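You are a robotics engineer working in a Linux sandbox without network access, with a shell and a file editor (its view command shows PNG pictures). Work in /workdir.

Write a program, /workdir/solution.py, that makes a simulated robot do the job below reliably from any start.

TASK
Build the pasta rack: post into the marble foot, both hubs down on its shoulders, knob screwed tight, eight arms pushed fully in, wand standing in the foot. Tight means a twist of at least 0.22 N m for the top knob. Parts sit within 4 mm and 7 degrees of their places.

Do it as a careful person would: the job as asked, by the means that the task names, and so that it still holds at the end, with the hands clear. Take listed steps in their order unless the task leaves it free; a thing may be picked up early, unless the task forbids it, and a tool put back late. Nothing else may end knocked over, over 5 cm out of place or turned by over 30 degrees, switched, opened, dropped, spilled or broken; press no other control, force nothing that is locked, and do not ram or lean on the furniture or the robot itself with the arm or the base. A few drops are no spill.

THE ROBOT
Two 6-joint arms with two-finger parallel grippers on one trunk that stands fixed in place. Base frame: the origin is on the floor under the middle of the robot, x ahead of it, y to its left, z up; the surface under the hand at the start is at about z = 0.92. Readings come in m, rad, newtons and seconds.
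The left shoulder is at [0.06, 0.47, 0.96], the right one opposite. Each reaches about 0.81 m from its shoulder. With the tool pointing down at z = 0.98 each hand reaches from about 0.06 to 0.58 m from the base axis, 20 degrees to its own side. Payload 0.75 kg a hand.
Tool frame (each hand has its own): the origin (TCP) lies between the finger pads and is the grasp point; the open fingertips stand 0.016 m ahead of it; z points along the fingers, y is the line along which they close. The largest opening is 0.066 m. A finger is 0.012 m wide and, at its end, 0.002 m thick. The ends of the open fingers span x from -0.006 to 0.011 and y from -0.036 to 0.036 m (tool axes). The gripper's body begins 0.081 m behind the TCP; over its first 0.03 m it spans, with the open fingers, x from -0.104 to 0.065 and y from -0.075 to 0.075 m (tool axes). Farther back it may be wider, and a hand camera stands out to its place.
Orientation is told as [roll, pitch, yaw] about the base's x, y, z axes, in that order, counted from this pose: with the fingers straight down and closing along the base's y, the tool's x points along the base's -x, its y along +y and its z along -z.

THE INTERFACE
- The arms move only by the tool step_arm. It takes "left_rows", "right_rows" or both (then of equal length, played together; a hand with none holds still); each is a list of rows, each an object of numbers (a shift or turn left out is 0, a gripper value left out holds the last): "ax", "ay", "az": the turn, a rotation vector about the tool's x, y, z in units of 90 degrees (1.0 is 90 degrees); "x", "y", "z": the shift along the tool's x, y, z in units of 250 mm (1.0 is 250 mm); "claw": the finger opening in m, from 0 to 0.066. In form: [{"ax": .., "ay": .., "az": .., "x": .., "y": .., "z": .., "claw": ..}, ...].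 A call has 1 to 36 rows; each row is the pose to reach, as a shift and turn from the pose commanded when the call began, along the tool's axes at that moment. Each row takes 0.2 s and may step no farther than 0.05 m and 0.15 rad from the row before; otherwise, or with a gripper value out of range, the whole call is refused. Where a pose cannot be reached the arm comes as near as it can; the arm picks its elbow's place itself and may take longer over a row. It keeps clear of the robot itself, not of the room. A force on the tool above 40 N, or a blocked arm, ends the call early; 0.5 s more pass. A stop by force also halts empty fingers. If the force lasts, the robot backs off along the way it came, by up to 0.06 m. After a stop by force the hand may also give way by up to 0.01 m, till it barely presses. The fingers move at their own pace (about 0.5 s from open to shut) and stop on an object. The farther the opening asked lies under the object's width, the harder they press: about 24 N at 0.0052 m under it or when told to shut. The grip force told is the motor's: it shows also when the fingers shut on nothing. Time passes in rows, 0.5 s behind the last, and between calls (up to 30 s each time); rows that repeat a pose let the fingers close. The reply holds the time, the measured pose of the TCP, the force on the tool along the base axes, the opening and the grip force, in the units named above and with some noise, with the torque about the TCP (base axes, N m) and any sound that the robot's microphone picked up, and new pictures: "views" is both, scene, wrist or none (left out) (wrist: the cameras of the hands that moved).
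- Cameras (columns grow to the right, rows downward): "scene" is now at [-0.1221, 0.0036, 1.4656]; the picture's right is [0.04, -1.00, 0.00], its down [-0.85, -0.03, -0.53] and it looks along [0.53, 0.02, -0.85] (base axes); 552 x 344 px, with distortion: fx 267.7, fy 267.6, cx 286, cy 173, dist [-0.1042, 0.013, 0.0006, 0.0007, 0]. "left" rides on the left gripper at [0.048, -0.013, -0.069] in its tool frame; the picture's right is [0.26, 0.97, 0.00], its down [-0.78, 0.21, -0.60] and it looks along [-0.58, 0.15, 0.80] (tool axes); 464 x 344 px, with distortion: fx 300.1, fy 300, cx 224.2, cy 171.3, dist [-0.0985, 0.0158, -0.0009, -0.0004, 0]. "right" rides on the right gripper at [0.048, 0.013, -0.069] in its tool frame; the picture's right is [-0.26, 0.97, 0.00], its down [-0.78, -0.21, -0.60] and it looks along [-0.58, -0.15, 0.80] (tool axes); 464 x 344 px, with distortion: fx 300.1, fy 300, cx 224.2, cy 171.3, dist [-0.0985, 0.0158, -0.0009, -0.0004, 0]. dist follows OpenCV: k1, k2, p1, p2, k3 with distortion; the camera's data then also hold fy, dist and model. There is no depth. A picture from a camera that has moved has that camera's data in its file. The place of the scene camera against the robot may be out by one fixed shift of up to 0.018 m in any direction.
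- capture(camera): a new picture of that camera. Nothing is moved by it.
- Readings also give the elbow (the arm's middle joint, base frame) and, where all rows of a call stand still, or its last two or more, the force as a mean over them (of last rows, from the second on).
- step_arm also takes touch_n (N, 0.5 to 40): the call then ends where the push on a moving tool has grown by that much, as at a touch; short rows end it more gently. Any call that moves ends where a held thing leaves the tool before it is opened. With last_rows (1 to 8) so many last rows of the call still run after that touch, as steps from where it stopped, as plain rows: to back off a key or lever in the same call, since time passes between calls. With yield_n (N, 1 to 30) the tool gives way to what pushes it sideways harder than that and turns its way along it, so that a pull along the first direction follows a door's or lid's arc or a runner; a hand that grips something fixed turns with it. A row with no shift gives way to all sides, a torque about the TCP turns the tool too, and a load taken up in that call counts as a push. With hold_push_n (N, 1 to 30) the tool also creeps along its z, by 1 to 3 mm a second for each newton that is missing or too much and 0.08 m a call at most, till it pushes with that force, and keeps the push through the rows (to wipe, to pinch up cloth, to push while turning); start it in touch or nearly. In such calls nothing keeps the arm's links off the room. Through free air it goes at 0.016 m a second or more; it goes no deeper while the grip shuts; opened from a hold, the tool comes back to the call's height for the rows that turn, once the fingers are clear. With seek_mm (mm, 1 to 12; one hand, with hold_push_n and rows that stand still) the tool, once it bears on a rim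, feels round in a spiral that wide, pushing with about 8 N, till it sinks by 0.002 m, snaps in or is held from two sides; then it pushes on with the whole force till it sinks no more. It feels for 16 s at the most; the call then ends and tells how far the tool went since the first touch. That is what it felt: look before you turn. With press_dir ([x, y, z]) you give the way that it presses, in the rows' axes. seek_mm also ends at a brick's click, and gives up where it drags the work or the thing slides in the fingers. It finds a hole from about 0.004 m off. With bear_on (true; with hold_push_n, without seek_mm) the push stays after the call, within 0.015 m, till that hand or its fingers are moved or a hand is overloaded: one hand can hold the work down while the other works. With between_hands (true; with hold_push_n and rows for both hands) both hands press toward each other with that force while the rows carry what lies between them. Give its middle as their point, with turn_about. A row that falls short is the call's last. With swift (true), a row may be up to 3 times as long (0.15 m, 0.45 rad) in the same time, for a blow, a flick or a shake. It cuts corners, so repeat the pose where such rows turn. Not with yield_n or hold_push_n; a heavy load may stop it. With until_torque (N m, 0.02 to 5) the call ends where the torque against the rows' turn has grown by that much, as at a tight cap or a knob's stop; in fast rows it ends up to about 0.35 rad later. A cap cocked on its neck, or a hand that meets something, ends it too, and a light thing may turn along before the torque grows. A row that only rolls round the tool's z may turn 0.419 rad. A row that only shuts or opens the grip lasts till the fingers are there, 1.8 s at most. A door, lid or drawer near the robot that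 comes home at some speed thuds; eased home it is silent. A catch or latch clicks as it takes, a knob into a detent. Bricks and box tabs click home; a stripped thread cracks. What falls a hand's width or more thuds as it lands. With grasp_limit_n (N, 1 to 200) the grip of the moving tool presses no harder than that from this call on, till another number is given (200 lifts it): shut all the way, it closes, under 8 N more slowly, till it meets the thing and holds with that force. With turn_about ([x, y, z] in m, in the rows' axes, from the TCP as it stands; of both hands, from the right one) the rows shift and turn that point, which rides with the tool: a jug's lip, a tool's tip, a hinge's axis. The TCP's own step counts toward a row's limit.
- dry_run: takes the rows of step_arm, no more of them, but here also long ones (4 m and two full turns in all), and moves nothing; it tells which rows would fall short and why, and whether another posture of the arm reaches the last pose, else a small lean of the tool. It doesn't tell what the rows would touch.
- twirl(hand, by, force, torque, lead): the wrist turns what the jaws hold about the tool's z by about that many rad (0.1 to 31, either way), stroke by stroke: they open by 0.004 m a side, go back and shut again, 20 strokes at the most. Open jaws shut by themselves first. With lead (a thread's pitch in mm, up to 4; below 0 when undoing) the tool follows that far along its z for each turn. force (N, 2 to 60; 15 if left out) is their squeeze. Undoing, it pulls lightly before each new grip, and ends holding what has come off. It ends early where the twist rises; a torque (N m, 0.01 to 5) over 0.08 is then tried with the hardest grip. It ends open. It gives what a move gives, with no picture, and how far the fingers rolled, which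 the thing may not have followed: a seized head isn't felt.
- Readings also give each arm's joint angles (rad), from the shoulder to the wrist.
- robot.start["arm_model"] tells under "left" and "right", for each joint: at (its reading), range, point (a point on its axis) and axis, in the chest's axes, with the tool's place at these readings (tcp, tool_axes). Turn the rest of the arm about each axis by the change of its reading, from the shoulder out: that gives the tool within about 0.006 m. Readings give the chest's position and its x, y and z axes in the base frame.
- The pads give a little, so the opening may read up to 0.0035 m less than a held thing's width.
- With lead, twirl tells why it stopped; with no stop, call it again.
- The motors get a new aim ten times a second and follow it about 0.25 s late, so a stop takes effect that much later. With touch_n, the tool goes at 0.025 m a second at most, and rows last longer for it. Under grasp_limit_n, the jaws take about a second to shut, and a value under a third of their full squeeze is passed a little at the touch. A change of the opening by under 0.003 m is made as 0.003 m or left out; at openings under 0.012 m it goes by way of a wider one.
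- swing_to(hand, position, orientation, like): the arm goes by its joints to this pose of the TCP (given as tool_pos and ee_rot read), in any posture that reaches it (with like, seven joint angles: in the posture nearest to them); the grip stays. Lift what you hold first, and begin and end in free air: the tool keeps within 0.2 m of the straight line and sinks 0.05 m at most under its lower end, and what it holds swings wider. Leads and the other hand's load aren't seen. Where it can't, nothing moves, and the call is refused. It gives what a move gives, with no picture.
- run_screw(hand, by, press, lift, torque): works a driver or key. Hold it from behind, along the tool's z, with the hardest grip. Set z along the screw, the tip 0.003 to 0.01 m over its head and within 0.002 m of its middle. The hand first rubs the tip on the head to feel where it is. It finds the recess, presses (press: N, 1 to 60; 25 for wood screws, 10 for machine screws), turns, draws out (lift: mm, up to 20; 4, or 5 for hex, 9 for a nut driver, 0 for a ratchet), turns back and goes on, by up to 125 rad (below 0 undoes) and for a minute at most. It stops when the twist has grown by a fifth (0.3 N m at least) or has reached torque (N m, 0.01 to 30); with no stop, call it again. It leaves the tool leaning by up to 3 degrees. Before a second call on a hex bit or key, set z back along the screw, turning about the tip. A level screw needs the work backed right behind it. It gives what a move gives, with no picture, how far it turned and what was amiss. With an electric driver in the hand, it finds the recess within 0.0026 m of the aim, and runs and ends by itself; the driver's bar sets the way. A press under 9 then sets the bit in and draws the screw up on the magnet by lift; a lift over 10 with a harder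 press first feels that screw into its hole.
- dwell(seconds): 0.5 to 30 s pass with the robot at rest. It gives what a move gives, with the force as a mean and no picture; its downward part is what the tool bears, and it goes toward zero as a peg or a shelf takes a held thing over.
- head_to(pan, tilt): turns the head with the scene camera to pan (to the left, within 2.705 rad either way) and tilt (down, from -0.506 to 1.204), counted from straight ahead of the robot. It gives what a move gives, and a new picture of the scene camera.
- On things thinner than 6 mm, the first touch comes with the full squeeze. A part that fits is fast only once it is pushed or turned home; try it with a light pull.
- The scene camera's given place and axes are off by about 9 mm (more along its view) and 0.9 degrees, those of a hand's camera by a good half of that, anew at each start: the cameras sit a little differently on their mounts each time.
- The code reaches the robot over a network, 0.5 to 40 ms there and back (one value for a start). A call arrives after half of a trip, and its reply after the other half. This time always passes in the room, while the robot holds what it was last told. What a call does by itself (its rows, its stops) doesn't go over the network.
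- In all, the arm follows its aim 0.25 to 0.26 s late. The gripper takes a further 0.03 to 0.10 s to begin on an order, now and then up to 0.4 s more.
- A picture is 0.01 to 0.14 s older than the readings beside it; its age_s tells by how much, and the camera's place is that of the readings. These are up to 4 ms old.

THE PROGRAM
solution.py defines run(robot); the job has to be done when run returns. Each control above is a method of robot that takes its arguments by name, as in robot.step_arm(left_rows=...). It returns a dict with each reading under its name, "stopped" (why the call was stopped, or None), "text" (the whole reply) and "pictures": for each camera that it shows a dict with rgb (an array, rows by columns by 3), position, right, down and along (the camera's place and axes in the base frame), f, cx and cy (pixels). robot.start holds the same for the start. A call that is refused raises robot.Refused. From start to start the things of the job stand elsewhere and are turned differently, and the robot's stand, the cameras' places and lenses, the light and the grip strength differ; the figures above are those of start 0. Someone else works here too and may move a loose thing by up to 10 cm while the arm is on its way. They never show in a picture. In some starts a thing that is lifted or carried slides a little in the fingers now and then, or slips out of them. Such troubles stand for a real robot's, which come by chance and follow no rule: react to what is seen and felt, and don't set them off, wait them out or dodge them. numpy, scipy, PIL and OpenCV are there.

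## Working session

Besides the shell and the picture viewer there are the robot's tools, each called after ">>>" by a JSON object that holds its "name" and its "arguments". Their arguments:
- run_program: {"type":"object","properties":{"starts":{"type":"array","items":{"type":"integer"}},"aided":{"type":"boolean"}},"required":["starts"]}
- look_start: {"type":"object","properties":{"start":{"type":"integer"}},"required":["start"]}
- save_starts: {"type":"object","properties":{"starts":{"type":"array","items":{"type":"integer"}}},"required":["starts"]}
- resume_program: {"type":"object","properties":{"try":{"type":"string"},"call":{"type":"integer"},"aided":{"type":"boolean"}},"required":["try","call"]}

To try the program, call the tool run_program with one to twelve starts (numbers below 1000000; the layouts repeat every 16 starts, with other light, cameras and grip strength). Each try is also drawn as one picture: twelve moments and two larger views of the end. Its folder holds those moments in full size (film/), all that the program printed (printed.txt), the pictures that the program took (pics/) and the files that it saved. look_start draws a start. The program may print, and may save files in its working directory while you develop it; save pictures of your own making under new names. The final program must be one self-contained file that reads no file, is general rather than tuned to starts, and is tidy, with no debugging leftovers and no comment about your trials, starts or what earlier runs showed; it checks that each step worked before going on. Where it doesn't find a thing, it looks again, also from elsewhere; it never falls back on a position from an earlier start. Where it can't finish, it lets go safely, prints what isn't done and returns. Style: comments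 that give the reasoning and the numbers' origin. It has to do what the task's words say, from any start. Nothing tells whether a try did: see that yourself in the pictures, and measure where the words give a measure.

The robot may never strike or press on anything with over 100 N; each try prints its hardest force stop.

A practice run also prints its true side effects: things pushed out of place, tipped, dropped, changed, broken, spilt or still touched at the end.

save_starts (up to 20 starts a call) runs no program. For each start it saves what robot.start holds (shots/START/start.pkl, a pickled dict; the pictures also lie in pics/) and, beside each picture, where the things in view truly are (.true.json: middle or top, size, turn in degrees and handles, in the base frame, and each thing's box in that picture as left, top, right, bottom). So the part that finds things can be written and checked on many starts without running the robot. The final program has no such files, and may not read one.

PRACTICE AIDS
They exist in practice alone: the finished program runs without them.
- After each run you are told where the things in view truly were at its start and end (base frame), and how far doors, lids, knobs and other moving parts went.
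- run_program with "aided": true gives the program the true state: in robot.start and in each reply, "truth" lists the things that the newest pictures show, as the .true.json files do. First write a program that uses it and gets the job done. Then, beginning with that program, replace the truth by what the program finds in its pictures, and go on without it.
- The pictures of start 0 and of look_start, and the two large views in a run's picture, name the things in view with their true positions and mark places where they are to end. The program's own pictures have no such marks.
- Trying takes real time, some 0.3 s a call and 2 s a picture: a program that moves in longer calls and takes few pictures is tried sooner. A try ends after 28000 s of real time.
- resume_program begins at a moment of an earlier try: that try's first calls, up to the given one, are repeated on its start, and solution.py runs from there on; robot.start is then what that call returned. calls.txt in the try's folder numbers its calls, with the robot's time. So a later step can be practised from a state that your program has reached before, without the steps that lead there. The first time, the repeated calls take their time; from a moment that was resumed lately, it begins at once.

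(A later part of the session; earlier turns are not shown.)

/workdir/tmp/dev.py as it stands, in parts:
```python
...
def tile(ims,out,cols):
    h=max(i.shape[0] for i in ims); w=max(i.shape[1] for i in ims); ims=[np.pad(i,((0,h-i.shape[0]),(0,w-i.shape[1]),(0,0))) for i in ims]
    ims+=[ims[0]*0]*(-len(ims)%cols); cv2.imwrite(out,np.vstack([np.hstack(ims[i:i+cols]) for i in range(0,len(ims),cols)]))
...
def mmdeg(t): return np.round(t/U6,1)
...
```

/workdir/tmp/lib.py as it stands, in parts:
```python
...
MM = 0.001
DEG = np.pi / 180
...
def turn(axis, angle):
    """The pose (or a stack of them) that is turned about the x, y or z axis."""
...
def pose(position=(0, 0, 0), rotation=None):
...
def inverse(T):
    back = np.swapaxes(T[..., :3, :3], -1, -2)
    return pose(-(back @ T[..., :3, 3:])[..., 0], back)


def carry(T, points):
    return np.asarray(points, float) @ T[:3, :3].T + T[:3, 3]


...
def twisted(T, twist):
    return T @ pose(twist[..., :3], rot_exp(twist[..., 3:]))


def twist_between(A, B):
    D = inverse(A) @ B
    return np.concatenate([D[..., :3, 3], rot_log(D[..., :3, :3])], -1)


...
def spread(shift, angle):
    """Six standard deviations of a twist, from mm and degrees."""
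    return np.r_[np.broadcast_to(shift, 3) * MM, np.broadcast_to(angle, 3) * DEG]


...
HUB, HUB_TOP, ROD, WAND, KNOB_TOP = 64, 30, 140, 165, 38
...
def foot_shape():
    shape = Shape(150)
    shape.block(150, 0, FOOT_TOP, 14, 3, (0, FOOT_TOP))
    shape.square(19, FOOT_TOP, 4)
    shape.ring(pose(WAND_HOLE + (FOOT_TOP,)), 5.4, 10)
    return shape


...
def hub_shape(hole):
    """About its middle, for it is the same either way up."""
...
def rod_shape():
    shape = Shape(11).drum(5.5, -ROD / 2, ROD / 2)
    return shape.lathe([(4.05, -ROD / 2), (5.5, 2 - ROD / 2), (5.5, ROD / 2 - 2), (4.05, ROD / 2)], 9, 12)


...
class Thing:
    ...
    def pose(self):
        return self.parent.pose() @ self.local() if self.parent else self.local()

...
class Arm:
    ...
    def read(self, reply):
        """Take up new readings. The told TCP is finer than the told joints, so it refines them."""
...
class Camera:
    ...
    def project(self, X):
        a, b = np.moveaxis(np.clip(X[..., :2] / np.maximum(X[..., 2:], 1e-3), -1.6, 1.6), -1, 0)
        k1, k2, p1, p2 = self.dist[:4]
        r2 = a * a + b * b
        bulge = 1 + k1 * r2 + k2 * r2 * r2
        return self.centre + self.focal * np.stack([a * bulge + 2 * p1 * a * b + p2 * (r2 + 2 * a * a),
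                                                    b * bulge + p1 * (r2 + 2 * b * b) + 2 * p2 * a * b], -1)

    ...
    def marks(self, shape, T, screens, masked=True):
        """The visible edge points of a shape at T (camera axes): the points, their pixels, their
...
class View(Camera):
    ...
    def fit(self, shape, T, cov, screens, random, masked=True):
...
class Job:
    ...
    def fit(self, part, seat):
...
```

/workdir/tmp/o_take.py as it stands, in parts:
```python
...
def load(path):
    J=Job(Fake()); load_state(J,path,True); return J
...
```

```bash
cd /workdir && cat src/c_belief.py; cat tmp/dev.py; cat tmp/full.py; cat tmp/o_take.py
```

```text
# ---------------------------------------------------------------------------------------------
# What the robot believes. The arms are several degrees off their readings, so their errors, the
# cameras' mounts and the places of all parts are estimated together, in one Kalman filter.
# ---------------------------------------------------------------------------------------------

class Belief:
    def __init__(self):
        self.mean, self.cov = np.zeros(0), np.zeros((0, 0))

    def enrol(self, sigmas):
        slot = slice(len(self.mean), len(self.mean) + len(sigmas))
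        self.mean = np.pad(self.mean, (0, len(sigmas)))
        self.cov = np.pad(self.cov, (0, len(sigmas)))
        self.fade(slot, 0.0, np.diag(np.square(sigmas)))
        return slot

    def fade(self, slot, keep, doubt):
        """Keep this share of what is known of a slot, and add new doubt."""
        self.mean[slot] *= keep
        self.cov[slot] *= keep
        self.cov[:, slot] *= keep
        self.cov[slot, slot] += doubt


class Thing:
    """A part. Its pose is held in its parent's frame: a hand, another part or (None) the room."""

    def __init__(self, belief, name, shape):
        self.belief, self.name, self.shape = belief, name, shape
        self.slot = belief.enrol(np.zeros(6))
        self.parent = self.anchor = self.play = self.seat = None
        self.sought = True      # not seen where it was last; it still counts as in the way there
        self.askew = False      # has fallen, and may lie on top of other things

    @property
    def known(self):
        return self.anchor is not None and getattr(self.parent, 'known', True)

    @property
    def missing(self):
        return self.sought or not self.known

    def put(self, parent, local, doubt, play=np.zeros(6), frame=np.eye(4)):
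        """Doubt: how well this pose is known. Play: how a small knock moves it. Both are standard
        deviations in a frame that is given in the thing's own."""
        self.parent, self.anchor, self.seat, self.sought, self.askew = parent, local, None, False, False
        doubt, self.play = (adjoint(frame) @ np.diag(s ** 2) @ adjoint(frame).T for s in (doubt, play))
        self.belief.fade(self.slot, 0.0, doubt)

    def loosen(self, knocks):
        self.belief.fade(self.slot, 1.0, knocks ** 2 * self.play)

    def joined(self):
        """It and what it is seated in, down to the foot: a knock at it may move any of these."""
        return [self] + (self.parent.joined() if self.seat else [])

    def shake(self):
        """The doubt that one knock adds to its pose, in its own axes."""
        carries = [(adjoint(inverse(self.pose()) @ member.pose()), member.play) for member in self.joined()]
        return sum(A @ play @ A.T for A, play in carries)

    def local(self):
        return twisted(self.anchor, self.belief.mean[self.slot])

    def pose(self):
        return self.parent.pose() @ self.local() if self.parent else self.local()

    def jacobian(self):
        """How its pose follows the belief, as twists in the base frame."""
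        J = self.parent.jacobian() if self.parent else np.zeros((6, len(self.belief.mean)))
        J[:, self.slot] += adjoint(self.pose())
        return J


# The chain of either arm, from robot.start["arm_model"]; the right is the left's mirror image.
# The readings have a seventh joint, the third, that never moves.
SIDES = {'left': -1, 'right': 1}
MOVING = [0, 1, 3, 4, 5, 6]
ELBOW, FORE, HAND = np.array([0.059549, 0, 0.3]), 0.3, 0.1997
ELBOW_KINK = np.arctan2(ELBOW[0], ELBOW[2])
# The joints' ranges less 0.05 rad for their lag; the elbow also stays 0.13 rad short of straight.
LOWEST = np.array([-3.0, -1.76, ELBOW_KINK + 0.13, -3.0, -1.78, -3.0])
HIGHEST = np.array([3.0, 1.17, 3.05, 3.0, 2.15, 3.0])
FINGERS_DOWN = np.diag([-1.0, 1.0, -1.0])
WIDE_OPEN = 0.066


def links(side, q):
    """The frames behind each of the six joints, from the shoulder; the last is the tool's."""
    q = np.moveaxis(np.asarray(q, float), -1, 0)
    waist = turn('z', side * q[0])
    upper = waist @ turn('y', q[1])
    fore = upper @ pose(ELBOW) @ turn('y', q[2])
    rolled = fore @ pose(FORE * UP) @ turn('z', side * q[3])
    bent = rolled @ turn('y', q[4])
    return waist, upper, fore, rolled, bent, bent @ turn('z', side * q[5]) @ pose(HAND * UP)


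def postures(side, T):
    """The two sets of joint angles (elbow up, wrist either way) for a tool pose, or NaN."""
    wrist = T[..., :3, 3] - HAND * T[..., :3, 2]
    out, upper = norm(wrist[..., :2]), norm(ELBOW)
    fold = ((wrist ** 2).sum(-1) - upper ** 2 - FORE ** 2) / (2 * upper * FORE)
    fold = np.arccos(np.where(abs(fold) < 1, fold, np.nan))
    lean = np.arctan2(out, wrist[..., 2]) - np.arctan2(FORE * np.sin(fold), upper + FORE * np.cos(fold))
    M = inverse(turn('z', heading(wrist)) @ turn('y', lean + fold)) @ T
    return np.stack([np.stack([
        side * heading(wrist), lean - ELBOW_KINK, fold + ELBOW_KINK,
        side * np.arctan2(way * M[..., 1, 2], way * M[..., 0, 2]),
        way * np.arccos(np.clip(M[..., 2, 2], -1, 1)),
        side * np.arctan2(way * M[..., 2, 1], -way * M[..., 2, 0])], -1) for way in (1, -1)], -2)


def joint_twists(side, frames):
    """What a turn of each joint does, as twists in the frames' outer frame."""
    axes = np.array([f[:3, k] * (side if k == 2 else 1) for f, k in zip(frames, (2, 1, 1, 2, 1, 2))])
    return np.c_[np.cross([f[:3, 3] for f in frames], axes), axes].T


class Arm:
    # What is left over after joint offsets and the shoulder's place: it changes with the posture.
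    SLOP = spread(0.45, 0.1)
    # The cameras' nominal places on the grippers, as the readings give them.
    MOUNTS = {'left': pose((0.04813, -0.01279, -0.06997), rot_exp([-0.54348, -0.41855, 1.26322])),
              'right': pose((0.04801, 0.01254, -0.06979), rot_exp([-0.44817, -0.58284, 1.75862]))}

    def __init__(self, belief, name):
        self.belief, self.name, self.side = belief, name, SIDES[name]
        self.shoulder = pose((0.06, -0.47 * self.side, 0.96))
        self.offsets = belief.enrol(np.array([1.2, 1.0, 1.2, 3.0, 3.0, 3.5]) * DEG)
        self.base = belief.enrol(spread(5, (0.45, 0.45, 0)))
        self.slop = belief.enrol(self.SLOP)
        self.mount = belief.enrol(spread((3.5, 4, 7), 0.45))
        self.fingers = Thing(belief, 'fingers', None)
        self.fingers.put(self, np.eye(4), spread(0.05, 0.02))
        self.q = self.aim = self.width = self.grip = self.force = self.moment = None
        self.claw = self.opening = self.held_width = WIDE_OPEN

    def read(self, reply):
        """Take up new readings. The told TCP is finer than the told joints, so it refines them."""
        told = {key[len(self.name) + 1:]: value for key, value in reply.items() if key.startswith(self.name + '_')}
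        q = np.array(told['joint angles'])[MOVING]
        frames = [self.shoulder @ f for f in links(self.side, q)]
        tool = pose(told['tool_pos'], Rotation.from_euler('xyz', told['ee_rot']).as_matrix() @ FINGERS_DOWN)
        weight = 1 / spread(0.08, 0.04)
        J = adjoint(inverse(frames[-1])) @ joint_twists(self.side, frames) * weight[:, None]
        q += np.linalg.solve(J.T @ J + np.eye(6) / 0.0006 ** 2, J.T @ (weight * twist_between(frames[-1], tool)))
        if self.q is not None:
            keep = np.exp(-norm(q - self.q) / 1.5)
            self.belief.fade(self.slop, keep, np.diag(self.SLOP ** 2) * (1 - keep ** 2))
        self.q, self.width, self.grip = q, told['gripper_width'], told['finger_force']
        self.force, self.moment = np.array(told.get('mean force', told['wrist_force'])), np.array(told['moment'])
        self.fingers.shape = fingers_shape(self.width)

    def true_base(self):
        return twisted(self.shoulder, self.belief.mean[self.base])

    def frames(self, q):
        base = self.true_base()
        return [base @ f for f in links(self.side, q + self.belief.mean[self.offsets])]

    def pose(self, q=None):
        """Where the tool truly is at these readings."""
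        return twisted(self.frames(self.q if q is None else q)[-1], self.belief.mean[self.slop])

    def jacobian(self, q=None):
        frames = self.frames(self.q if q is None else q)
        J = np.zeros((6, len(self.belief.mean)))
        J[:, self.offsets] = joint_twists(self.side, frames)
        J[:, self.base] = adjoint(self.shoulder)
        J[:, self.slop] = adjoint(frames[-1])
        return J

    def lens(self):
        return twisted(self.MOUNTS[self.name], self.belief.mean[self.mount])

    def solve(self, T):
        """The two readings at which the tool truly is at T; NaN for one that is out of range."""
        slop = twisted(np.eye(4), self.belief.mean[self.slop])
        q = wrap(postures(self.side, inverse(self.true_base()) @ T @ inverse(slop)) - self.belief.mean[self.offsets])
        return np.where(((q > LOWEST) & (q < HIGHEST)).all(-1, keepdims=True), q, np.nan)

    def solve_near(self, T, q):
        """The reading for T in the posture of q, or NaN."""
        both = self.solve(T)
        gaps = np.nan_to_num(abs(both - q[..., None, :]).max(-1), nan=9.0)
        best = np.take_along_axis(both, gaps.argmin(-1)[..., None, None], -2)[..., 0, :]
        return np.where(gaps.min(-1)[..., None] < 1.4, best, np.nan)

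    def ease(self, q):
        """How far (rad) a posture is from joint stops and from a straight wrist or elbow."""
        true = q + self.belief.mean[self.offsets]
        return np.nan_to_num(np.min([(q - LOWEST).min(-1), (HIGHEST - q).min(-1), true[..., 2] - LOWEST[2],
                                     abs(true[..., 4]) - 0.15, abs(q[..., 4]) - 0.15], 0), nan=-1.0)
DEBUG=None
import pickle, json, time, os, sys
np.set_printoptions(suppress=True, linewidth=190, precision=2)
CAL0 = {'left': ([0.5,-0.26,-0.02,-1.85,-3.1,-5.98], [-10.6,-2.65,0.1,0.53,0.31,0], [-1.9,0.4,-4.1,0.25,-0.7,-0.27]),
        'right': ([-1.57,0.02,0.21,4.73,-0.16,3.17], [0.6,-3.0,-1.1,0.32,-0.09,0], [0.8,0.5,0.4,0,0,0.09])}
U6 = np.array([MM]*3+[DEG]*3)
def known_cal(arm):
    o,b,m = CAL0[arm.name]; B = arm.belief
    B.fade(arm.offsets,0,np.eye(6)*(0.1*DEG)**2); B.fade(arm.base,0,np.diag(spread(0.5,0.05)**2)); B.fade(arm.mount,0,np.diag(spread(0.3,0.05)**2))
    B.mean[arm.offsets]=np.array(o)*DEG; B.mean[arm.base]=np.array(b)*U6; B.mean[arm.mount]=np.array(m)*U6
def true_pose(t):
    c=np.array(t['centre']); y=t['yaw']*DEG; n=t['name']
    if n=='rack post': return pose([c[0],c[1],0.933])@turn('z',y)@turn('y',np.pi/2)@pose((0,0,-0.164))
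    if n=='rack arm': return pose([c[0],c[1],0.9405])@turn('z',y)@turn('y',np.pi/2)
    if n=='red wand': return pose([c[0],c[1],0.9405])@turn('z',y+np.pi/2)@turn('y',np.pi/2)
    if n=='notched rest': return pose([c[0],c[1],0.92])@turn('z',y+np.pi/2)
    if 'hub' in n: return pose([c[0],c[1],0.935])@turn('z',y)
    return pose([c[0],c[1],0.92])@turn('z',y)
class Spy:
    """Counts calls and logs replies."""
    def __init__(s,robot,n=0): s.r=robot; s.start=robot.start; s.Refused=robot.Refused; s.n=n; s.pics=0; s.truth=[]; s.clock=robot.start['clock']
    def __getattr__(s,k):
        if k in('r','log','n'): raise AttributeError(k)
        f=getattr(s.r,k)
        def g(**kw):
            r=f(**kw); s.n+=1; s.pics+=k=='capture'; s.clock=r.get('clock',s.clock)
            if r.get('truth'):
                s.truth=r['truth']['things'] if isinstance(r['truth'],dict) else r['truth']
                if k in('capture','head_to'):
                    with open('truth.jsonl','a') as f_: f_.write(json.dumps([s.n,[[t.get(k_) for k_ in('name','centre','yaw','tilt')] for t in s.truth]])+'\n')
            for k_ in r:
                if k_.startswith(('left hand','right hand')): log(s,f'SHORT {k_}: {r[k_]} | '+str([r[h+'_joint angles'] for h in('left','right')]))
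            if r.get('stopped') or 'ound' in r['text'] and 'round' not in r['text']: log(s,'REPLY '+r['text'][:300].replace('\n',' | '))
            return r
        return g
def draw(E,view,things,sc=2,crop=None):
    im=cv2.resize(view.raw[...,::-1],None,fx=sc,fy=sc,interpolation=cv2.INTER_CUBIC)
    view.pose, view.solids = E.viewpoint(view.eye)[0], E.solids(view.eye)
    for th in things:
        if th.missing: continue
        _,uv,n,_=view.marks(th.shape,inverse(view.pose)@th.pose(),view.screens(th),th is not getattr(view.eye,'fingers',None))
        if not len(uv): continue
        off,g,_=view.edges(uv,n,2)
        for p,a,o,s in zip(uv,n,off,g):
            t=np.array([-a[1],a[0]]); A,B=[np.round((((p+e*t*1.0)+.5)*sc-.5)*16).astype(int) for e in(-1,1)]
            cv2.line(im,tuple(map(int,A)),tuple(map(int,B)),(0,255,0) if abs(o)<.7 and s>4 else (255,0,255),1,cv2.LINE_AA,4)
    return im
def tile(ims,out,cols):
    h=max(i.shape[0] for i in ims); w=max(i.shape[1] for i in ims); ims=[np.pad(i,((0,h-i.shape[0]),(0,w-i.shape[1]),(0,0))) for i in ims]
    ims+=[ims[0]*0]*(-len(ims)%cols); cv2.imwrite(out,np.vstack([np.hstack(ims[i:i+cols]) for i in range(0,len(ims),cols)]))
def shapes():
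    return {'marble foot':foot_shape(),'rack post':post_shape(),'pale hub':hub_shape(21),'dark hub':hub_shape(14.2),'rack arm':rod_shape(),'red wand':wand_shape(),'top knob':knob_shape(),'notched rest':rest_shape()}
def truth_things(start=0):
    return json.load(open(f'/workdir/shots/{start}/pics/000_scene.true.json'))['things']
TRUE={'foot':'marble foot','post':'rack post','knob':'top knob','wand':'red wand','pale hub':'pale hub','dark hub':'dark hub','rest':'notched rest'}
def true_of(part,things):
    c=[true_pose(t) for t in things if t['name']==TRUE.get(part.name,'rack arm')]
    if not c: return None
    return min(c,key=lambda T:norm(carry(T,part.middle)-part.centre())) if part.known else c[0]
def world(H, things, knocks=1):
    K=H.kit
    for p in K.parts:
        if p.parent is None: p.lay(true_of(p,things),knocks)
    return K
def save_state(J,tag):
    H=J.hands; objs=H.arms+H.things; ix=lambda p: None if p is None else objs.index(p); seats=[None]+list(H.kit.seats.values())+H.kit.holes
    st=dict(mean=H.belief.mean,cov=H.belief.cov,n=H.robot.n,things=[(t.name,ix(t.parent),t.anchor,t.play,[s is t.seat for s in seats].index(True),t.home,t.sought) for t in H.things],head=(H.eyes.head.anchor,H.eyes.head.play),
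      arms=[{k:getattr(a,k) for k in('aim','claw','opening','held_width')} for a in H.arms],edges=[H.motion.edges[a] for a in H.arms],ways=[H.motion.ways[a] for a in H.arms],lenses=H.eyes.lenses,
      headroom=H.headroom,cal=[a in J.calibrated for a in H.arms],rng=H.random.bit_generator.state,q=[a.q for a in H.arms],width=[a.width for a in H.arms])
    pickle.dump(st,open(f'state_{tag}.pkl','wb'))
def load_state(J,path,offline=False):
    H=J.hands; st=pickle.load(open(path,'rb')); objs=H.arms+H.things; seats=[None]+list(H.kit.seats.values())+H.kit.holes
    H.belief.mean,H.belief.cov=st['mean'],st['cov']; H.robot.n=st['n']; H.eyes.lenses=st['lenses']; H.headroom=st['headroom']; H.random.bit_generator.state=st['rng']
    for t,(n,p,a,pl,s,h,*so) in zip(H.things,st['things']):
        assert t.name==n; t.sought=so[0] if so else a is None; t.parent,t.anchor,t.play,t.seat,t.home=(None if p is None else objs[p]),a,pl,seats[s],h
    H.eyes.head.sought=False; H.eyes.head.anchor,H.eyes.head.play=st['head']; J.calibrated={a for a,c in zip(H.arms,st['cal']) if c}
    for a,d,e,w in zip(H.arms,st['arms'],st['edges'],st['ways']): a.__dict__.update(d); H.motion.edges[a]=e; H.motion.ways[a]=w
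    if offline:
        for a,q,w in zip(H.arms,st['q'],st['width']): a.q,a.width=q,w; a.fingers.shape=fingers_shape(w)
def record_looks(H,sc=2):
    """Draws every look with the fitted edges."""
    E=H.eyes
    def capture(eye):
        E.view=Eyes.capture(E,eye); return E.view
    E.capture=capture
    def look(eye,wanted=(),*a,**k):
        r=Eyes.look(E,eye,wanted,*a,**k); im=draw(E,E.view,list(H.things)+([eye.fingers] if eye is not E.head else []),sc)
        cv2.putText(im,f"{H.robot.n} {eye.name} {[t.name for t in r]}/{len(wanted)}",(4,18),0,.6,(0,255,255),2); cv2.imwrite(f'look_{H.robot.n:04d}.jpg',im,[1,80]); return r
    E.look=look
def mmdeg(t): return np.round(t/U6,1)
def short(x):
    if isinstance(x,(Thing,Arm)): return x.name
    if isinstance(x,Choice): return f'<{x.arm.name} w{x.grips.width*1e3:.0f} g{x.grip} s{x.score:.1f}>' if x.grips else '<>'
    if isinstance(x,Seat): return f'@{x.parent.name}:{heading((x.parent.pose()@x.local)[:3,2])/DEG:.0f}' if x.parent.known else '@?'
    if isinstance(x,(list,set,tuple)): return '['+' '.join(map(short,x))+']' if len(x)<9 else '[..]'
    if isinstance(x,(float,np.floating)): return f'{x*1e3:.1f}m' if abs(x)<0.13 else f'{x:.2f}'
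    if isinstance(x,np.ndarray): return str(np.round(x,2)) if x.size<7 else '..'
    if isinstance(x,View): return 'view:'+x.eye.name
    return str(x) if isinstance(x,(int,bool,str,np.bool_,type(None))) else ''
LOG=[]; DEPTH=[0]; T0=time.time()
def log(R,s):
    line=f"{R.n:4d} {R.clock:5.0f}s {time.process_time():4.0f}c "+'  '*DEPTH[0]+s
    with open('trace.txt','a') as f: f.write(line+'\n')
def trace(R,cls,name,note=None,enter=True):
    f=getattr(cls,name) if cls else globals()[name]
    def g(*a,**k):
        args=' '.join(filter(None,map(short,a[1:])))
        if enter: log(R,f'{name} {args}')
        DEPTH[0]+=1
        try: r=f(*a,**k)
        except Stuck as e:
            DEPTH[0]-=1; log(R,f'{name} !! {e}'); raise
        DEPTH[0]-=1
        if note or not enter: log(R,f'{name}{"" if enter else " "+args} -> {short(r)} {note(*a) if note else ""}')
        return r
    setattr(cls,name,g) if cls else globals().__setitem__(name,g)
def instrument(R,J,pictures=True):
    H=J.hands
    if pictures: record_looks(H,1.5)
    of=Job.fit
    def fit(s,part,seat):
        save_state(s,f'{R.n:04d}'); return of(s,part,seat)
    Job.fit=fit
    err=lambda F,*a: f'err {mmdeg(F.error())} F{np.round(F.arm.force)}'
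    oi=Job.inspect
    def inspect(s):
        save_state(s,f'{R.n:04d}'); return oi(s)
    Job.inspect=inspect
    for n in('fit','calibrate','tighten','push_again','inspect','finish','straighten'): trace(R,Job,n)
    trace(R,Job,'is_crooked',lambda s,p: f'{mmdeg(p.offset())}',False)
    trace(R,Job,'sits',lambda s,p,*a: f'{mmdeg(p.offset())}',False)
    for n in('take','hand_over','put_down','examine'): trace(R,Hands,n)
    trace(R,Hands,'survey',lambda s,e,p: f'{np.round(p.centre(),3)} z{np.round(p.pose()[:3,2],2)}'+vs_truth(R,p))
    oc=Plan.contrast
    def contrast(s,th,T):
        r=oc(s,th,T)
        if sys._getframe(1).f_code.co_name=='shows': log(R,f'contrast {r:.2f}'+vs_truth(R,th)); cv2.imwrite(f'look_{R.n:04d}.jpg',draw(H.eyes,s.view,H.things,1.5),[1,80])
        return r
    Plan.contrast=contrast
    ob=Hands.back_off
    def back_off(s,arm,room):
        n=R.n; g=s.space(arm).gaps(arm.q)[0]; ob(s,arm,room)
        if R.n!=n: log(R,f'backed off {arm.name} gap {g*1e3:.0f}')
    Hands.back_off=back_off
    trace(R,Hands,'grasp',lambda s,p,c: f'w{c.arm.width*1e3:.1f} f{c.arm.grip:.0f}',False)
    trace(R,Hands,'close_in',lambda s,p,c: (f'in rod: at {np.round(carry(inverse(p.pose()),c.arm.pose()[:3,3])/MM)} along {np.round(c.arm.pose()[:3,2]@p.pose()[:3,:3],1)} closing z {c.arm.pose()[2,1]:.1f} off {mmdeg(p.offset())}' if p.seat else ''),False)
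    trace(R,Hands,'fetch',None,False); trace(R,Hands,'watch',lambda s,a,t,o,p,*x: f'{s.eyes.doubt(s.eyes.doubt_between(t,o,p))*1e3:.2f}',False)
    of_=find
    def find_(e,v,p,stray=False):
        fallen=stray; r=of_(e,v,p,fallen); log(R,f'find {v.eye.name} {p.name} {fallen} -> {r} '+(f'{np.round(p.centre(),3)} z{np.round(p.pose()[:3,2],2)}'+vs_truth(R,p) if r else ''))
        if fallen: cv2.imwrite(f'look_{R.n:04d}.jpg',draw(e,v,e.things,1.5),[1,80])
        return r
    globals()['find']=find_
    ofh=find_in_hand
    def fih(e,v,p):
        l0=p.local(); r=ofh(e,v,p); log(R,f'find_in_hand {p.name} -> {r} {mmdeg(twist_between(inverse(l0),inverse(p.local())))}'); return r
    globals()['find_in_hand']=fih
    trace(R,Eyes,'look',lambda *a: LASTFIT.pop() if LASTFIT else '',False)
    for n in('stage','enter','push_home'): trace(R,Fitting,n,err)
    for n in('creep','line_up','height_in_picture'): trace(R,Fitting,n,err,False)
    trace(R,Screwing,'stroke',lambda s,*a: f'n{len(s.angles)} {s.arm.name}',False)
    om,ol=Eyes.match,Eyes.look; fits=[]
    def match(s,view,thing,knocks=0,guessed=None):
        r=om(s,view,thing,knocks,guessed)
        if r[0]: fits.append((thing,f'{thing.name}{"*"+str(knocks) if knocks else ""}:{r[0].quality:.2f}/{r[0].count}/{r[0].surprise:.0f}'))
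        return r
    def look(s,eye,wanted=(),*a,**k):
        fits.clear(); r=ol(s,eye,wanted,*a,**k); log(R,'     '+' '.join(x for t,x in fits if t in wanted or t.name=='fingers')+''.join(vs_truth(R,t) for t in wanted)); return r
    Eyes.match,Eyes.look=match,look
    oe=Eyes.learn; olo=Thing.loosen; ome=Eyes.measure
    def measure(s,view,thing,knocks=0,guessed=None):
        ks=[]; Thing.loosen=lambda t,k:(ks.append(k),olo(t,k))
        try: r=ome(s,view,thing,knocks,guessed)
        finally: Thing.loosen=olo
        if ks and ks[0] and not guessed: fits.append((thing if knocks else view.eye.fingers,f'K{ks[0]}({thing.name})'))
        return r
    Eyes.measure=measure
LASTFIT=[]
def vs_truth(R,part):
    c=[np.array(t['centre']) for t in R.truth if 'centre' in t and t.get('name')==TRUE.get(part.name,'rack arm')]
    if not c or not part.known: return ''
    at=carry(part.pose(),part.middle+(0.0175*UP if part.name=='foot' else 0)); d=min((at-x for x in c),key=norm)
    return f' | {part.name} off {np.round(d/MM).astype(int)}'
def dev_run(robot,state=None,main=None):
    R=Spy(robot); J=Job(R)
    if state: load_state(J,state)
    instrument(R,J)
    class T(ValueError): pass
    ob=J.build
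    def prn(*a):
        import traceback; e=sys.exc_info()[1]
        if e is not None and not isinstance(e,Stuck): log(R,'ODD '+traceback.format_exc())
        log(R,'PRINT '+' '.join(map(str,a))); __builtins__['print'](*[str(x)[:110] for x in a]) if isinstance(__builtins__,dict) else __builtins__.print(*[str(x)[:110] for x in a])
    globals()['print']=prn
    try:
        if main: main(R,J)
        else: J.build(); J.finish()
    except Exception as e:
        import traceback; log(R,'CRASH '+traceback.format_exc()); print('CRASH',repr(e)[:150])
    finally:
        print(f'calls {R.n} pictures {R.pics} sim {R.clock:.0f}s cpu {time.process_time():.0f}s wall {time.time()-T0:.0f}s')
def run(robot):
    dev_run(robot)
import sys,pickle,glob
exec(open('/workdir/tmp/lib.py').read()); exec(open('/workdir/tmp/dev.py').read())
class Fake:
    class Refused(Exception): pass
    start=pickle.load(open('/workdir/shots/0/start.pkl','rb')); n=0; clock=0; truth=[]
def load(path):
    J=Job(Fake()); load_state(J,path,True); return J
if __name__=='__main__':
  for run,st in (('81','0062'),('83','0090'),('89','0059'),('83','0062'),('80',None)):
    f=f'runs/035_start{run}/state_{st}.pkl' if st else sorted(glob.glob(f'runs/035_start{run}/state_0*.pkl'))[1]
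    J=load(f); H=J.hands; p=H.kit.post; T=p.pose()
    print(run,'centre',np.round(p.centre(),4),'row z',np.round(T[2,:3],3),'picks',len(H.picks(p)),len(H.picks(p,False)),'sd',mmdeg(np.sqrt(np.diag(H.belief.cov[p.slot,p.slot]))))
    p.flatten(); T=p.pose(); print('   flat',p.centre().round(4).tolist(),T[2,:3].round(3).tolist(),len(H.picks(p)))
```

```bash
cd /workdir && sed -n '1,200p' src/h_parts.py | grep -n -i -E "gate|Seat|hole|def |class " | head -50; sed -n '/def hub_shape/,/^def /p;/def rod_shape/,/^def /p' src/b_shapes.py; sed -n '/def let_go/,/^    def [a-z_]*(/p' src/i_hands.py; sed -n '/class Part/,/class Kit/p' src/h_parts.py | head -90
```

```text
8:# A part goes in along its seat's -z, its mouth first. Gates: how far above the seat it meets a hole.
9:Seat = namedtuple('Seat', 'parent local gates mouth')
13:def grips(width, opening, choices):
21:def by_the_tips(grips_, press):
26:def slanted(degrees):
31:class Part(Thing):
32:    def __init__(self, belief, name, shape, stuff, tilts, alike=spins(1), grips_=(), middle=0):
38:        self.home = False       # whether it was seen to be fully in its seat
40:    def centre(self):
43:    def lies_as_usual(self):
47:    def offset(self):
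48:        """Its pose against its seat, as a twist."""
49:        return twist_between(self.seat.local, self.local())
51:    def lay(self, T, knocks, askew=0):
60:    def flatten(self):
68:    def lodge(self, seat, height, doubt):
69:        """Note that it is in a seat, this far short of home. It can rock about the hole's rim."""
70:        rim = pose(seat.mouth + min(seat.gates[-1], TENON * MM) * UP)
71:        self.put(seat.parent, seat.local @ pose(height * UP), spread((0.4, 0.4, doubt / MM), 1.5 + 0.25 * doubt / MM),
73:        self.seat, self.home = seat, False
75:    def clasp(self, arm, local):
80:    def drop(self):
86:def make_post(belief):
92:def make_hub(belief, stuff, hole, keep_off):
99:    return Part(belief, stuff + ' hub', hub_shape(hole), stuff, [0, 90], np.concatenate([spins(4), spins(4) @ FLIP]),
103:def make_knob(belief):
117:def make_rod(belief, name):
123:# For setting a seated rod straight, from any side; the farther out, the less an error turns it.
129:def make_wand(belief):
134:class Kit:
137:    def __init__(self, belief):
149:        def at(x, y, z):
152:        self.seats = {
153:            self.post: Seat(self.foot, at(0, 0, FOOT_TOP - TENON), [TENON * MM], np.zeros(3)),
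154:            self.pale: Seat(self.post, at(0, 0, SHOULDERS[0] + HUB_TOP / 2),
156:            self.dark: Seat(self.post, at(0, 0, SHOULDERS[1] + HUB_TOP / 2) @ turn('z', 45 * DEG),
158:            self.knob: Seat(self.post, at(0, 0, SHOULDERS[1] + HUB_TOP + THREAD), [7 * MM], np.zeros(3)),
159:            self.wand: Seat(self.foot, at(*WAND_HOLE, FOOT_TOP - sunk + WAND / 2), [sunk * MM], -WAND / 2 * MM * UP)}
160:        self.holes = [Seat(hub, T @ at((HUB + ROD) / 2 - 19.3, 0, 0) @ turn('y', np.pi / 2), [19.3 * MM], -ROD / 2 * MM * UP)
163:    def perches(self, part):
def hub_shape(hole):
    """About its middle, for it is the same either way up."""
    shape = Shape(45)
    shape.block(HUB, -HUB_TOP / 2, HUB_TOP / 2, 8, 4, (-HUB_TOP / 2, HUB_TOP / 2))
    for way in (1, -1):
        shape.square(hole, way * HUB_TOP / 2, 4)
    for k in range(4):
        shape.ring(turn('z', k * np.pi / 2) @ pose((HUB / 2, 0, 0)) @ turn('y', np.pi / 2), 5.7, 10)
    return shape


def rod_shape():
def rod_shape():
    shape = Shape(11).drum(5.5, -ROD / 2, ROD / 2)
    return shape.lathe([(4.05, -ROD / 2), (5.5, 2 - ROD / 2), (5.5, ROD / 2 - 2), (4.05, ROD / 2)], 9, 12)


def wand_shape():
    def let_go(self, arm):
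        self.motion.fingers(arm, arm.opening)
        self.motion.glide(arm, arm.pose() @ BACK, 0.008)

    def actual_grip(self, part):
class Part(Thing):
    def __init__(self, belief, name, shape, stuff, tilts, alike=spins(1), grips_=(), middle=0):
        """Tilts: the angles (degrees) from upright at which it can lie, the usual one first."""
        super().__init__(belief, name, shape)
        self.stuff, self.alike, self.grips, self.middle = stuff, alike, grips_, middle * MM * UP
        lying = [turn('y', tilt * DEG) @ pose(-self.middle) for tilt in tilts]
        self.restings = [shifted(T, (TABLE - shape.corners(T)[..., 2].min()) * UP) for T in lying]
        self.home = False       # whether it was seen to be fully in its seat

    def centre(self):
        return carry(self.pose(), self.middle)

    def lies_as_usual(self):
        """Whether it is on the bare table, on its usual side."""
        return self.known and self.parent is None and (abs(self.pose() - self.restings[0])[2, 2:] < (0.1, 6 * MM)).all()

    def offset(self):
        """Its pose against its seat, as a twist."""
        return twist_between(self.seat.local, self.local())

    def lay(self, T, knocks, askew=0):
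        """Note that it lies at T, where it can only shift and turn level. Askew: by how many mm it
        may be propped up on something."""
        level, size = pose(self.middle, T[:3, :3].T), max(self.shape.halves.max(), 0.02)
        play = spread((1, 1, 0.002), (0.002, 0.002, 0.06 / size))
        propped = spread((0, 0, askew), (0.04 * askew / size, 0.04 * askew / size, 0))
        self.put(None, T, norm(np.c_[play * knocks, propped, spread(0.15, 0.1)]), play, level)
        self.home, self.askew = False, askew > 0

    def flatten(self):
        """Seen within 6 mm of lying flat on the table, it does: pictures tell its height and tilt no better."""
        T, flats = self.pose(), np.concatenate([resting @ self.alike for resting in self.restings])
        flat = flats[(flats[:, 2, :3] @ T[2, :3]).argmax()]
        flat = pose(self.centre() * [1, 1, 0]) @ turn('z', heading((T @ inverse(flat))[:3, 0])) @ flat
        if norm(self.shape.corners(flat) - self.shape.corners(T)).max() < 6 * MM:
            self.lay(flat, 2, 1)

    def lodge(self, seat, height, doubt):
        """Note that it is in a seat, this far short of home. It can rock about the hole's rim."""
        rim = pose(seat.mouth + min(seat.gates[-1], TENON * MM) * UP)
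        self.put(seat.parent, seat.local @ pose(height * UP), spread((0.4, 0.4, doubt / MM), 1.5 + 0.25 * doubt / MM),
                 spread((0.1, 0.1, 0.1), (0.5, 0.5, 0.5)), rim)
        self.seat, self.home = seat, False

    def clasp(self, arm, local):
        """Note that it is held. The pads centre and square it; it can still slide along them and swing between them."""
        self.put(arm, local, spread((0.7, 0.2, 0.7), (0.5, 1.2, 0.5)), spread((1, 0.1, 1), (0.25, 2, 0.25)), inverse(local))
        self.home = False

    def drop(self):
        """Note that it has fallen out of a hand; it is first looked for right below."""
        self.lay(shifted(self.restings[0], self.centre() * [1, 1, 0]), 1)
        self.sought = True


def make_post(belief):
    # It balances 140 mm above the tenon's end.
    choices = [((-2, 0, z), 4, slanted(a), (0, 1, 0), abs(z - 130) / 150) for z in (105, 130, 155) for a in range(45, 136, 15)]
    return Part(belief, 'post', post_shape(), 'pale', [90], spins(4), [grips(26, 44, choices)], 164)


def make_hub(belief, stuff, hole, keep_off):
    """Lying flat, it can only be taken across its sides, with 1 mm to spare for each finger. But the
    post's top is too far away for fingers that point down, so it goes on held by its rim, keep_off
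    mm clear of its middle."""
    sides = [((x, 0, 4), 3, slanted(a), (0, 1, 0), 1 + a / 150) for x in (-14, 0) for a in (0, 15, 30, 45)]
    rims = [(-(keep_off + more) * turn('z', a * DEG)[:3, 0], 16, turn('z', a * DEG)[:3, 0], UP, abs(a) / 300)
            for a, more in ((0, 0), (20, 3), (-20, 3), (45, 6))]
    return Part(belief, stuff + ' hub', hub_shape(hole), stuff, [0, 90], np.concatenate([spins(4), spins(4) @ FLIP]),
                [grips(HUB, 66, sides), grips(HUB_TOP, 42, rims)])


def make_knob(belief):
    """The post's top is mostly only reached with fingers 65 degrees or more from straight down, at which
    the hand would hit the table. So it is first stood on the foot, which takes 45 degrees."""
    choices = [((0, 0, 27), 4, slanted(a), (0, 1, 0), max(45 - a, 0) / 40) for a in (0, 15, 30, 45, 58, 66, 74, 81, 90)]
    choices += [((0, 0, 25), 8, slanted(a), (0, 1, 0), 0.5) for a in (135, 160, 180)]      # if it stands on its head
    return Part(belief, 'knob', knob_shape(), 'dark', [0, 73, 126, 180], spins(24), [grips(32, 50, choices)], 19)


# A stick on the bare table leaves no room for such grips. The fingertips stop 2 mm short of its
# middle and then go on till they bear on the table.
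FINGERTIPS = by_the_tips(grips(10, 22, [((0, 0, z), 18, slanted(a), (0, 1, 0), abs(z) / 150 + abs(90 - a) / 100)
                                        for z in (-50, -25, 0, 25, 45) for a in (50, 70, 90, 110, 130)]), 10)


def make_rod(belief, name):
    choices = [((0, 0, z), 5, slanted(a), (0, 1, 0), 0) for z in (-52, -18, 0, 18, 52) for a in (30, 45, 60, 75, 90)]
    return Part(belief, name, rod_shape(), 'pale', [90], np.concatenate([spins(16), spins(16) @ FLIP]),
                [grips(10, 22, choices), FINGERTIPS])
```

```bash
cd /workdir && cat > tmp/o_121.py <<'E'
exec(open('/workdir/tmp/o_take.py').read().split("if __name__")[0])
P='runs/041_start121/pics/'
rng=np.random.default_rng(0)
hubS,rodS,footS=hub_shape(14.2),rod_shape(),foot_shape()
from types import SimpleNamespace as NS
def view(n):
    j=json.load(open(P+n+'.json')); j['rgb']=cv2.imread(P+n+'.png')[...,::-1].copy()
    u,_,v=np.linalg.svd(np.transpose([j['right'],j['down'],j['along']]))
    return View(j,pose(j['position'],u@v),[])
far=(pose((0,0,-5))[None],np.full((1,3),1e-3),np.zeros(1,bool))
H0=pose((0.415,-0.002,1.227))@turn('z',67*DEG)      # +x towards the hole in question
def boxes(items): return (np.concatenate([T@s.boxes for s,T in items]),np.concatenate([s.halves for s,_ in items]),np.concatenate([s.rounds for s,_ in items]))
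out=[];prev=None
for n in('794_right','806_right','812_right'):
    V=view(n)
    if prev is None:
        # the hub's top corners, picked by eye, give the first guess
        uv=np.array([[120+(1087-928)/2,30+(560-344)/2],[120+(1335-928)/2,30+(680-344)/2],[120+(1165-928)/2,30+(440-344)/2]])
        best=None
        for k in range(6):
            T=inverse(V.pose)@H0; f=V.fit(hubS,T,np.diag(spread(14,3.5)**2),far,rng)
            if f and (best is None or f.merit>best[0].merit): best=f,twisted(T,f.twist)
        f,T=best
    else:
        f=max((V.fit(hubS,prev,np.diag(spread(5,1.5)**2),far,rng) for _ in range(3)),key=lambda f:f.merit); T=twisted(prev,f.twist)
    if prev is None: first=T; F0=None
    prev=T
    Tf=first@inverse(H0)@pose((0.415,-0.002,0.92))@turn('z',-157*DEG) if F0 is None else F0
    ff=max((V.fit(footS,Tf,np.diag(spread(8,1.5)**2),boxes([(hubS,T)]),rng) for _ in range(3)),key=lambda f:f.merit); Tf=twisted(Tf,ff.twist)
    if F0 is None: F0=Tf
    print(n,'hub q%.2f'%f.quality,'moved (hub axes, +x = out along the hole)',mmdeg(twist_between(first,T)),'foot q%.2f'%ff.quality,mmdeg(twist_between(F0,Tf)))
    im=cv2.resize(V.raw[...,::-1],None,fx=3,fy=3,interpolation=cv2.INTER_CUBIC)
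    for S,TT in((hubS,T),(footS,Tf)):
        for p in V.marks(S,TT,far)[1]: cv2.circle(im,tuple(int(x) for x in (p+.5)*3),1,(0,255,0),-1)
    for d in range(0,70,10):
        for r in(-5.5,5.5):
            p=V.project(carry(T,((HUB/2+d)*MM,r*MM,0))); cv2.circle(im,tuple(int(x) for x in (p+.5)*3),2,(255,0,255),-1)
    out.append(im[60:620,330:1130])
tile(out,'tmp/o121.png',2)
E
python3 tmp/o_121.py
```

```text
794_right hub q0.59 moved (hub axes, +x = out along the hole) [0. 0. 0. 0. 0. 0.] foot q0.62 [0. 0. 0. 0. 0. 0.]
806_right hub q0.60 moved (hub axes, +x = out along the hole) [ 5.5 -0.  -1.3 -0.2  1.   0.1] foot q0.62 [ 0.9  0.7 -1.1 -0.2  0.1  0.1]
812_right hub q0.57 moved (hub axes, +x = out along the hole) [-2.6 -0.3 -0.6 -1.4 -0.4  0.1] foot q0.62 [ 1.   1.2 -0.4  0.7  0.   0.2]
```

View /workdir/tmp/o121.png

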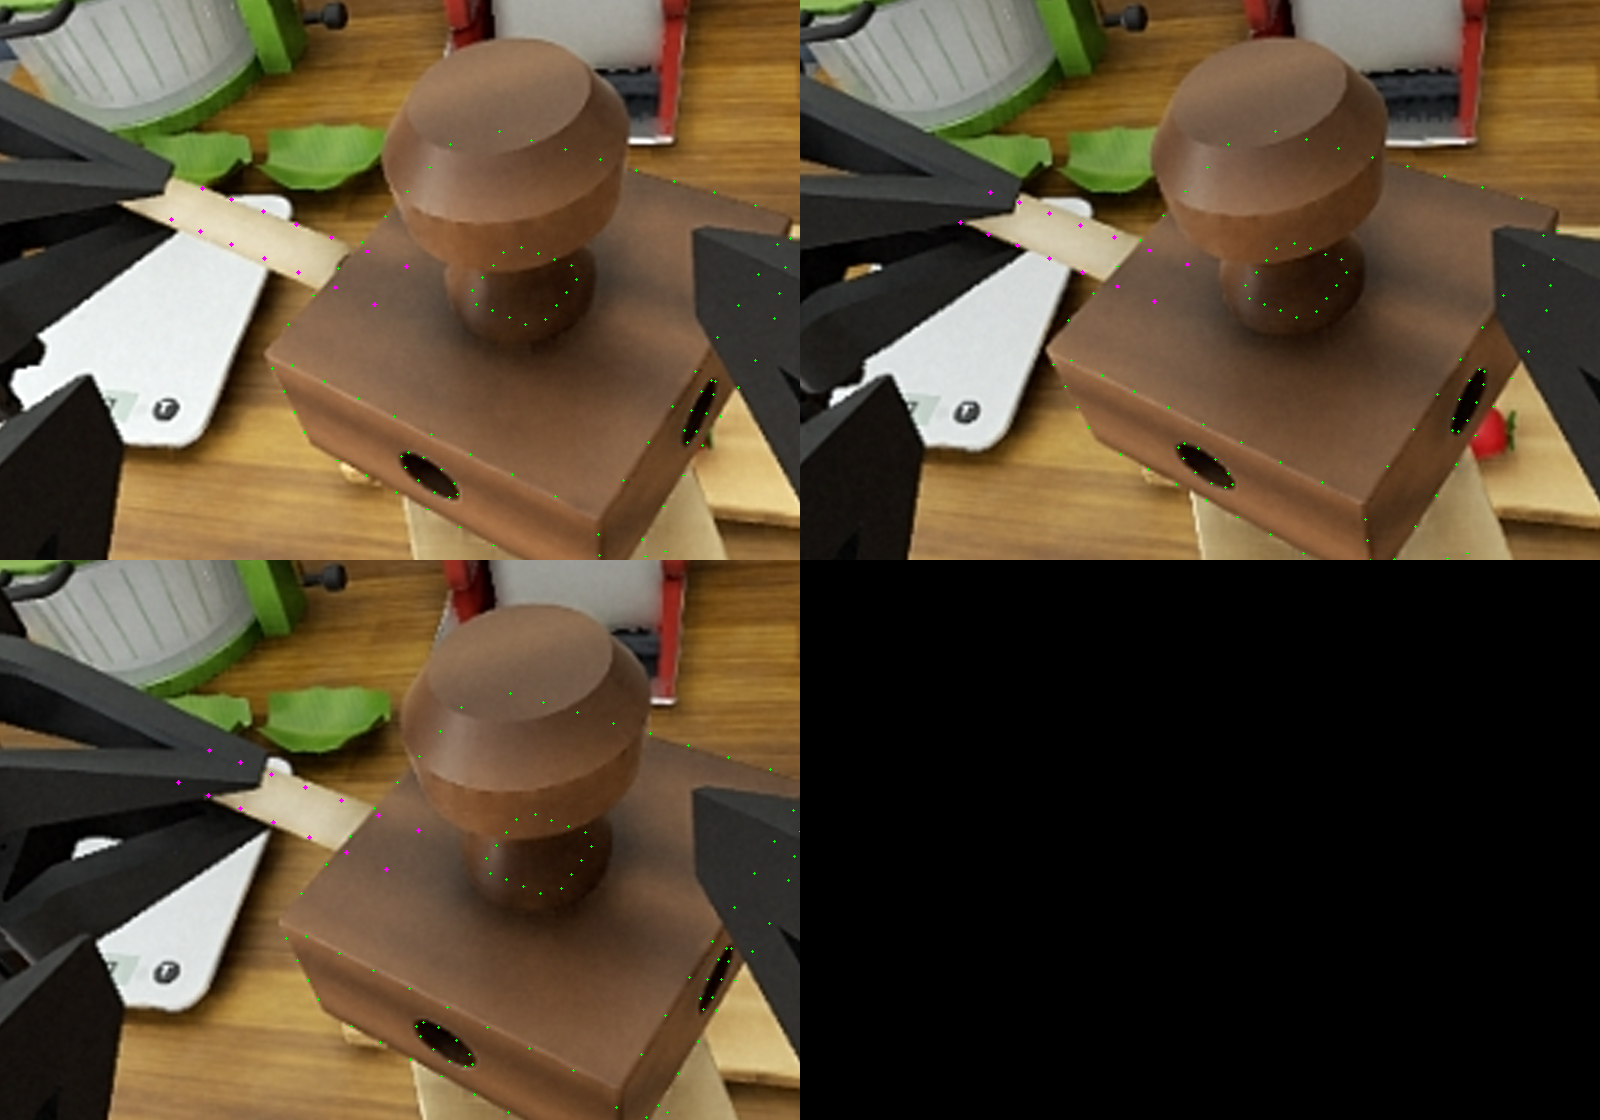

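```bash
cd /workdir && cat > tmp/o_121b.py <<'E'
exec(open('/workdir/tmp/o_121.py').read().split("out=[];prev")[0])
out=[];corr=np.eye(4)
for n in('746_right','748_right','754_right','770_right','788_right','790_right','792_right','794_right'):
    V=view(n); best=None
    for k in range(8):
        T=inverse(V.pose)@H0; f=V.fit(hubS,T,np.diag(spread(14,3.5)**2),far,rng)
        if f and (best is None or f.merit>best[0].merit): best=f,twisted(T,f.twist)
    f,T=best
    print(n,'q%.2f'%f.quality,'hub in told base frame',mmdeg(twist_between(H0,V.pose@T)))
    k=4; im=cv2.resize(V.raw[...,::-1],None,fx=k,fy=k,interpolation=cv2.INTER_CUBIC)
    for p in V.marks(hubS,T,far)[1]: cv2.circle(im,tuple(int(x) for x in (p+.5)*k),2,(0,255,0),-1)
    for d in range(0,85,5):
        p=V.project(carry(T,((HUB/2+d)*MM,0,0))); P_=tuple(int(x) for x in (p+.5)*k); cv2.circle(im,P_,3 if d%10==0 else 2,(255,0,255),-1)
        if d%20==0: cv2.putText(im,str(d),(P_[0]+6,P_[1]-4),0,.6,(255,0,0),2)
    c=((V.project(carry(T,((HUB/2+35)*MM,0,0)))+.5)*k).astype(int); im=np.pad(im,((300,300),(300,300),(0,0)))
    im=im[c[1]+300-230:c[1]+300+230,c[0]+300-200:c[0]+300+200].copy(); cv2.putText(im,n,(4,18),0,.6,(0,255,255),2); out.append(im)
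tile(out,'tmp/o121.png',4)
E
python3 tmp/o_121b.py
```

```text
746_right q0.67 hub in told base frame [-3.6 -5.6 -3.4 -0.9  1.9  4. ]
748_right q0.80 hub in told base frame [-11.1 -10.3  -1.5   0.8   6.1  -6.4]
754_right q0.75 hub in told base frame [ -7.7 -10.5   4.2  -3.    4.6  -2.3]
770_right q0.82 hub in told base frame [-18.2 -14.6   7.7  -4.8   2.8  -4. ]
788_right q0.70 hub in told base frame [-10.9  -7.1   8.1   0.7   0.9  -3.3]
790_right q0.63 hub in told base frame [-18.2  -7.9   6.5  -2.9   4.5  -4.8]
792_right q0.63 hub in told base frame [-13.1  -9.7  -0.7  -0.9   2.2   2.6]
794_right q0.59 hub in told base frame [-12.8  -6.6  -2.6  -0.7   1.6   3.3]
```

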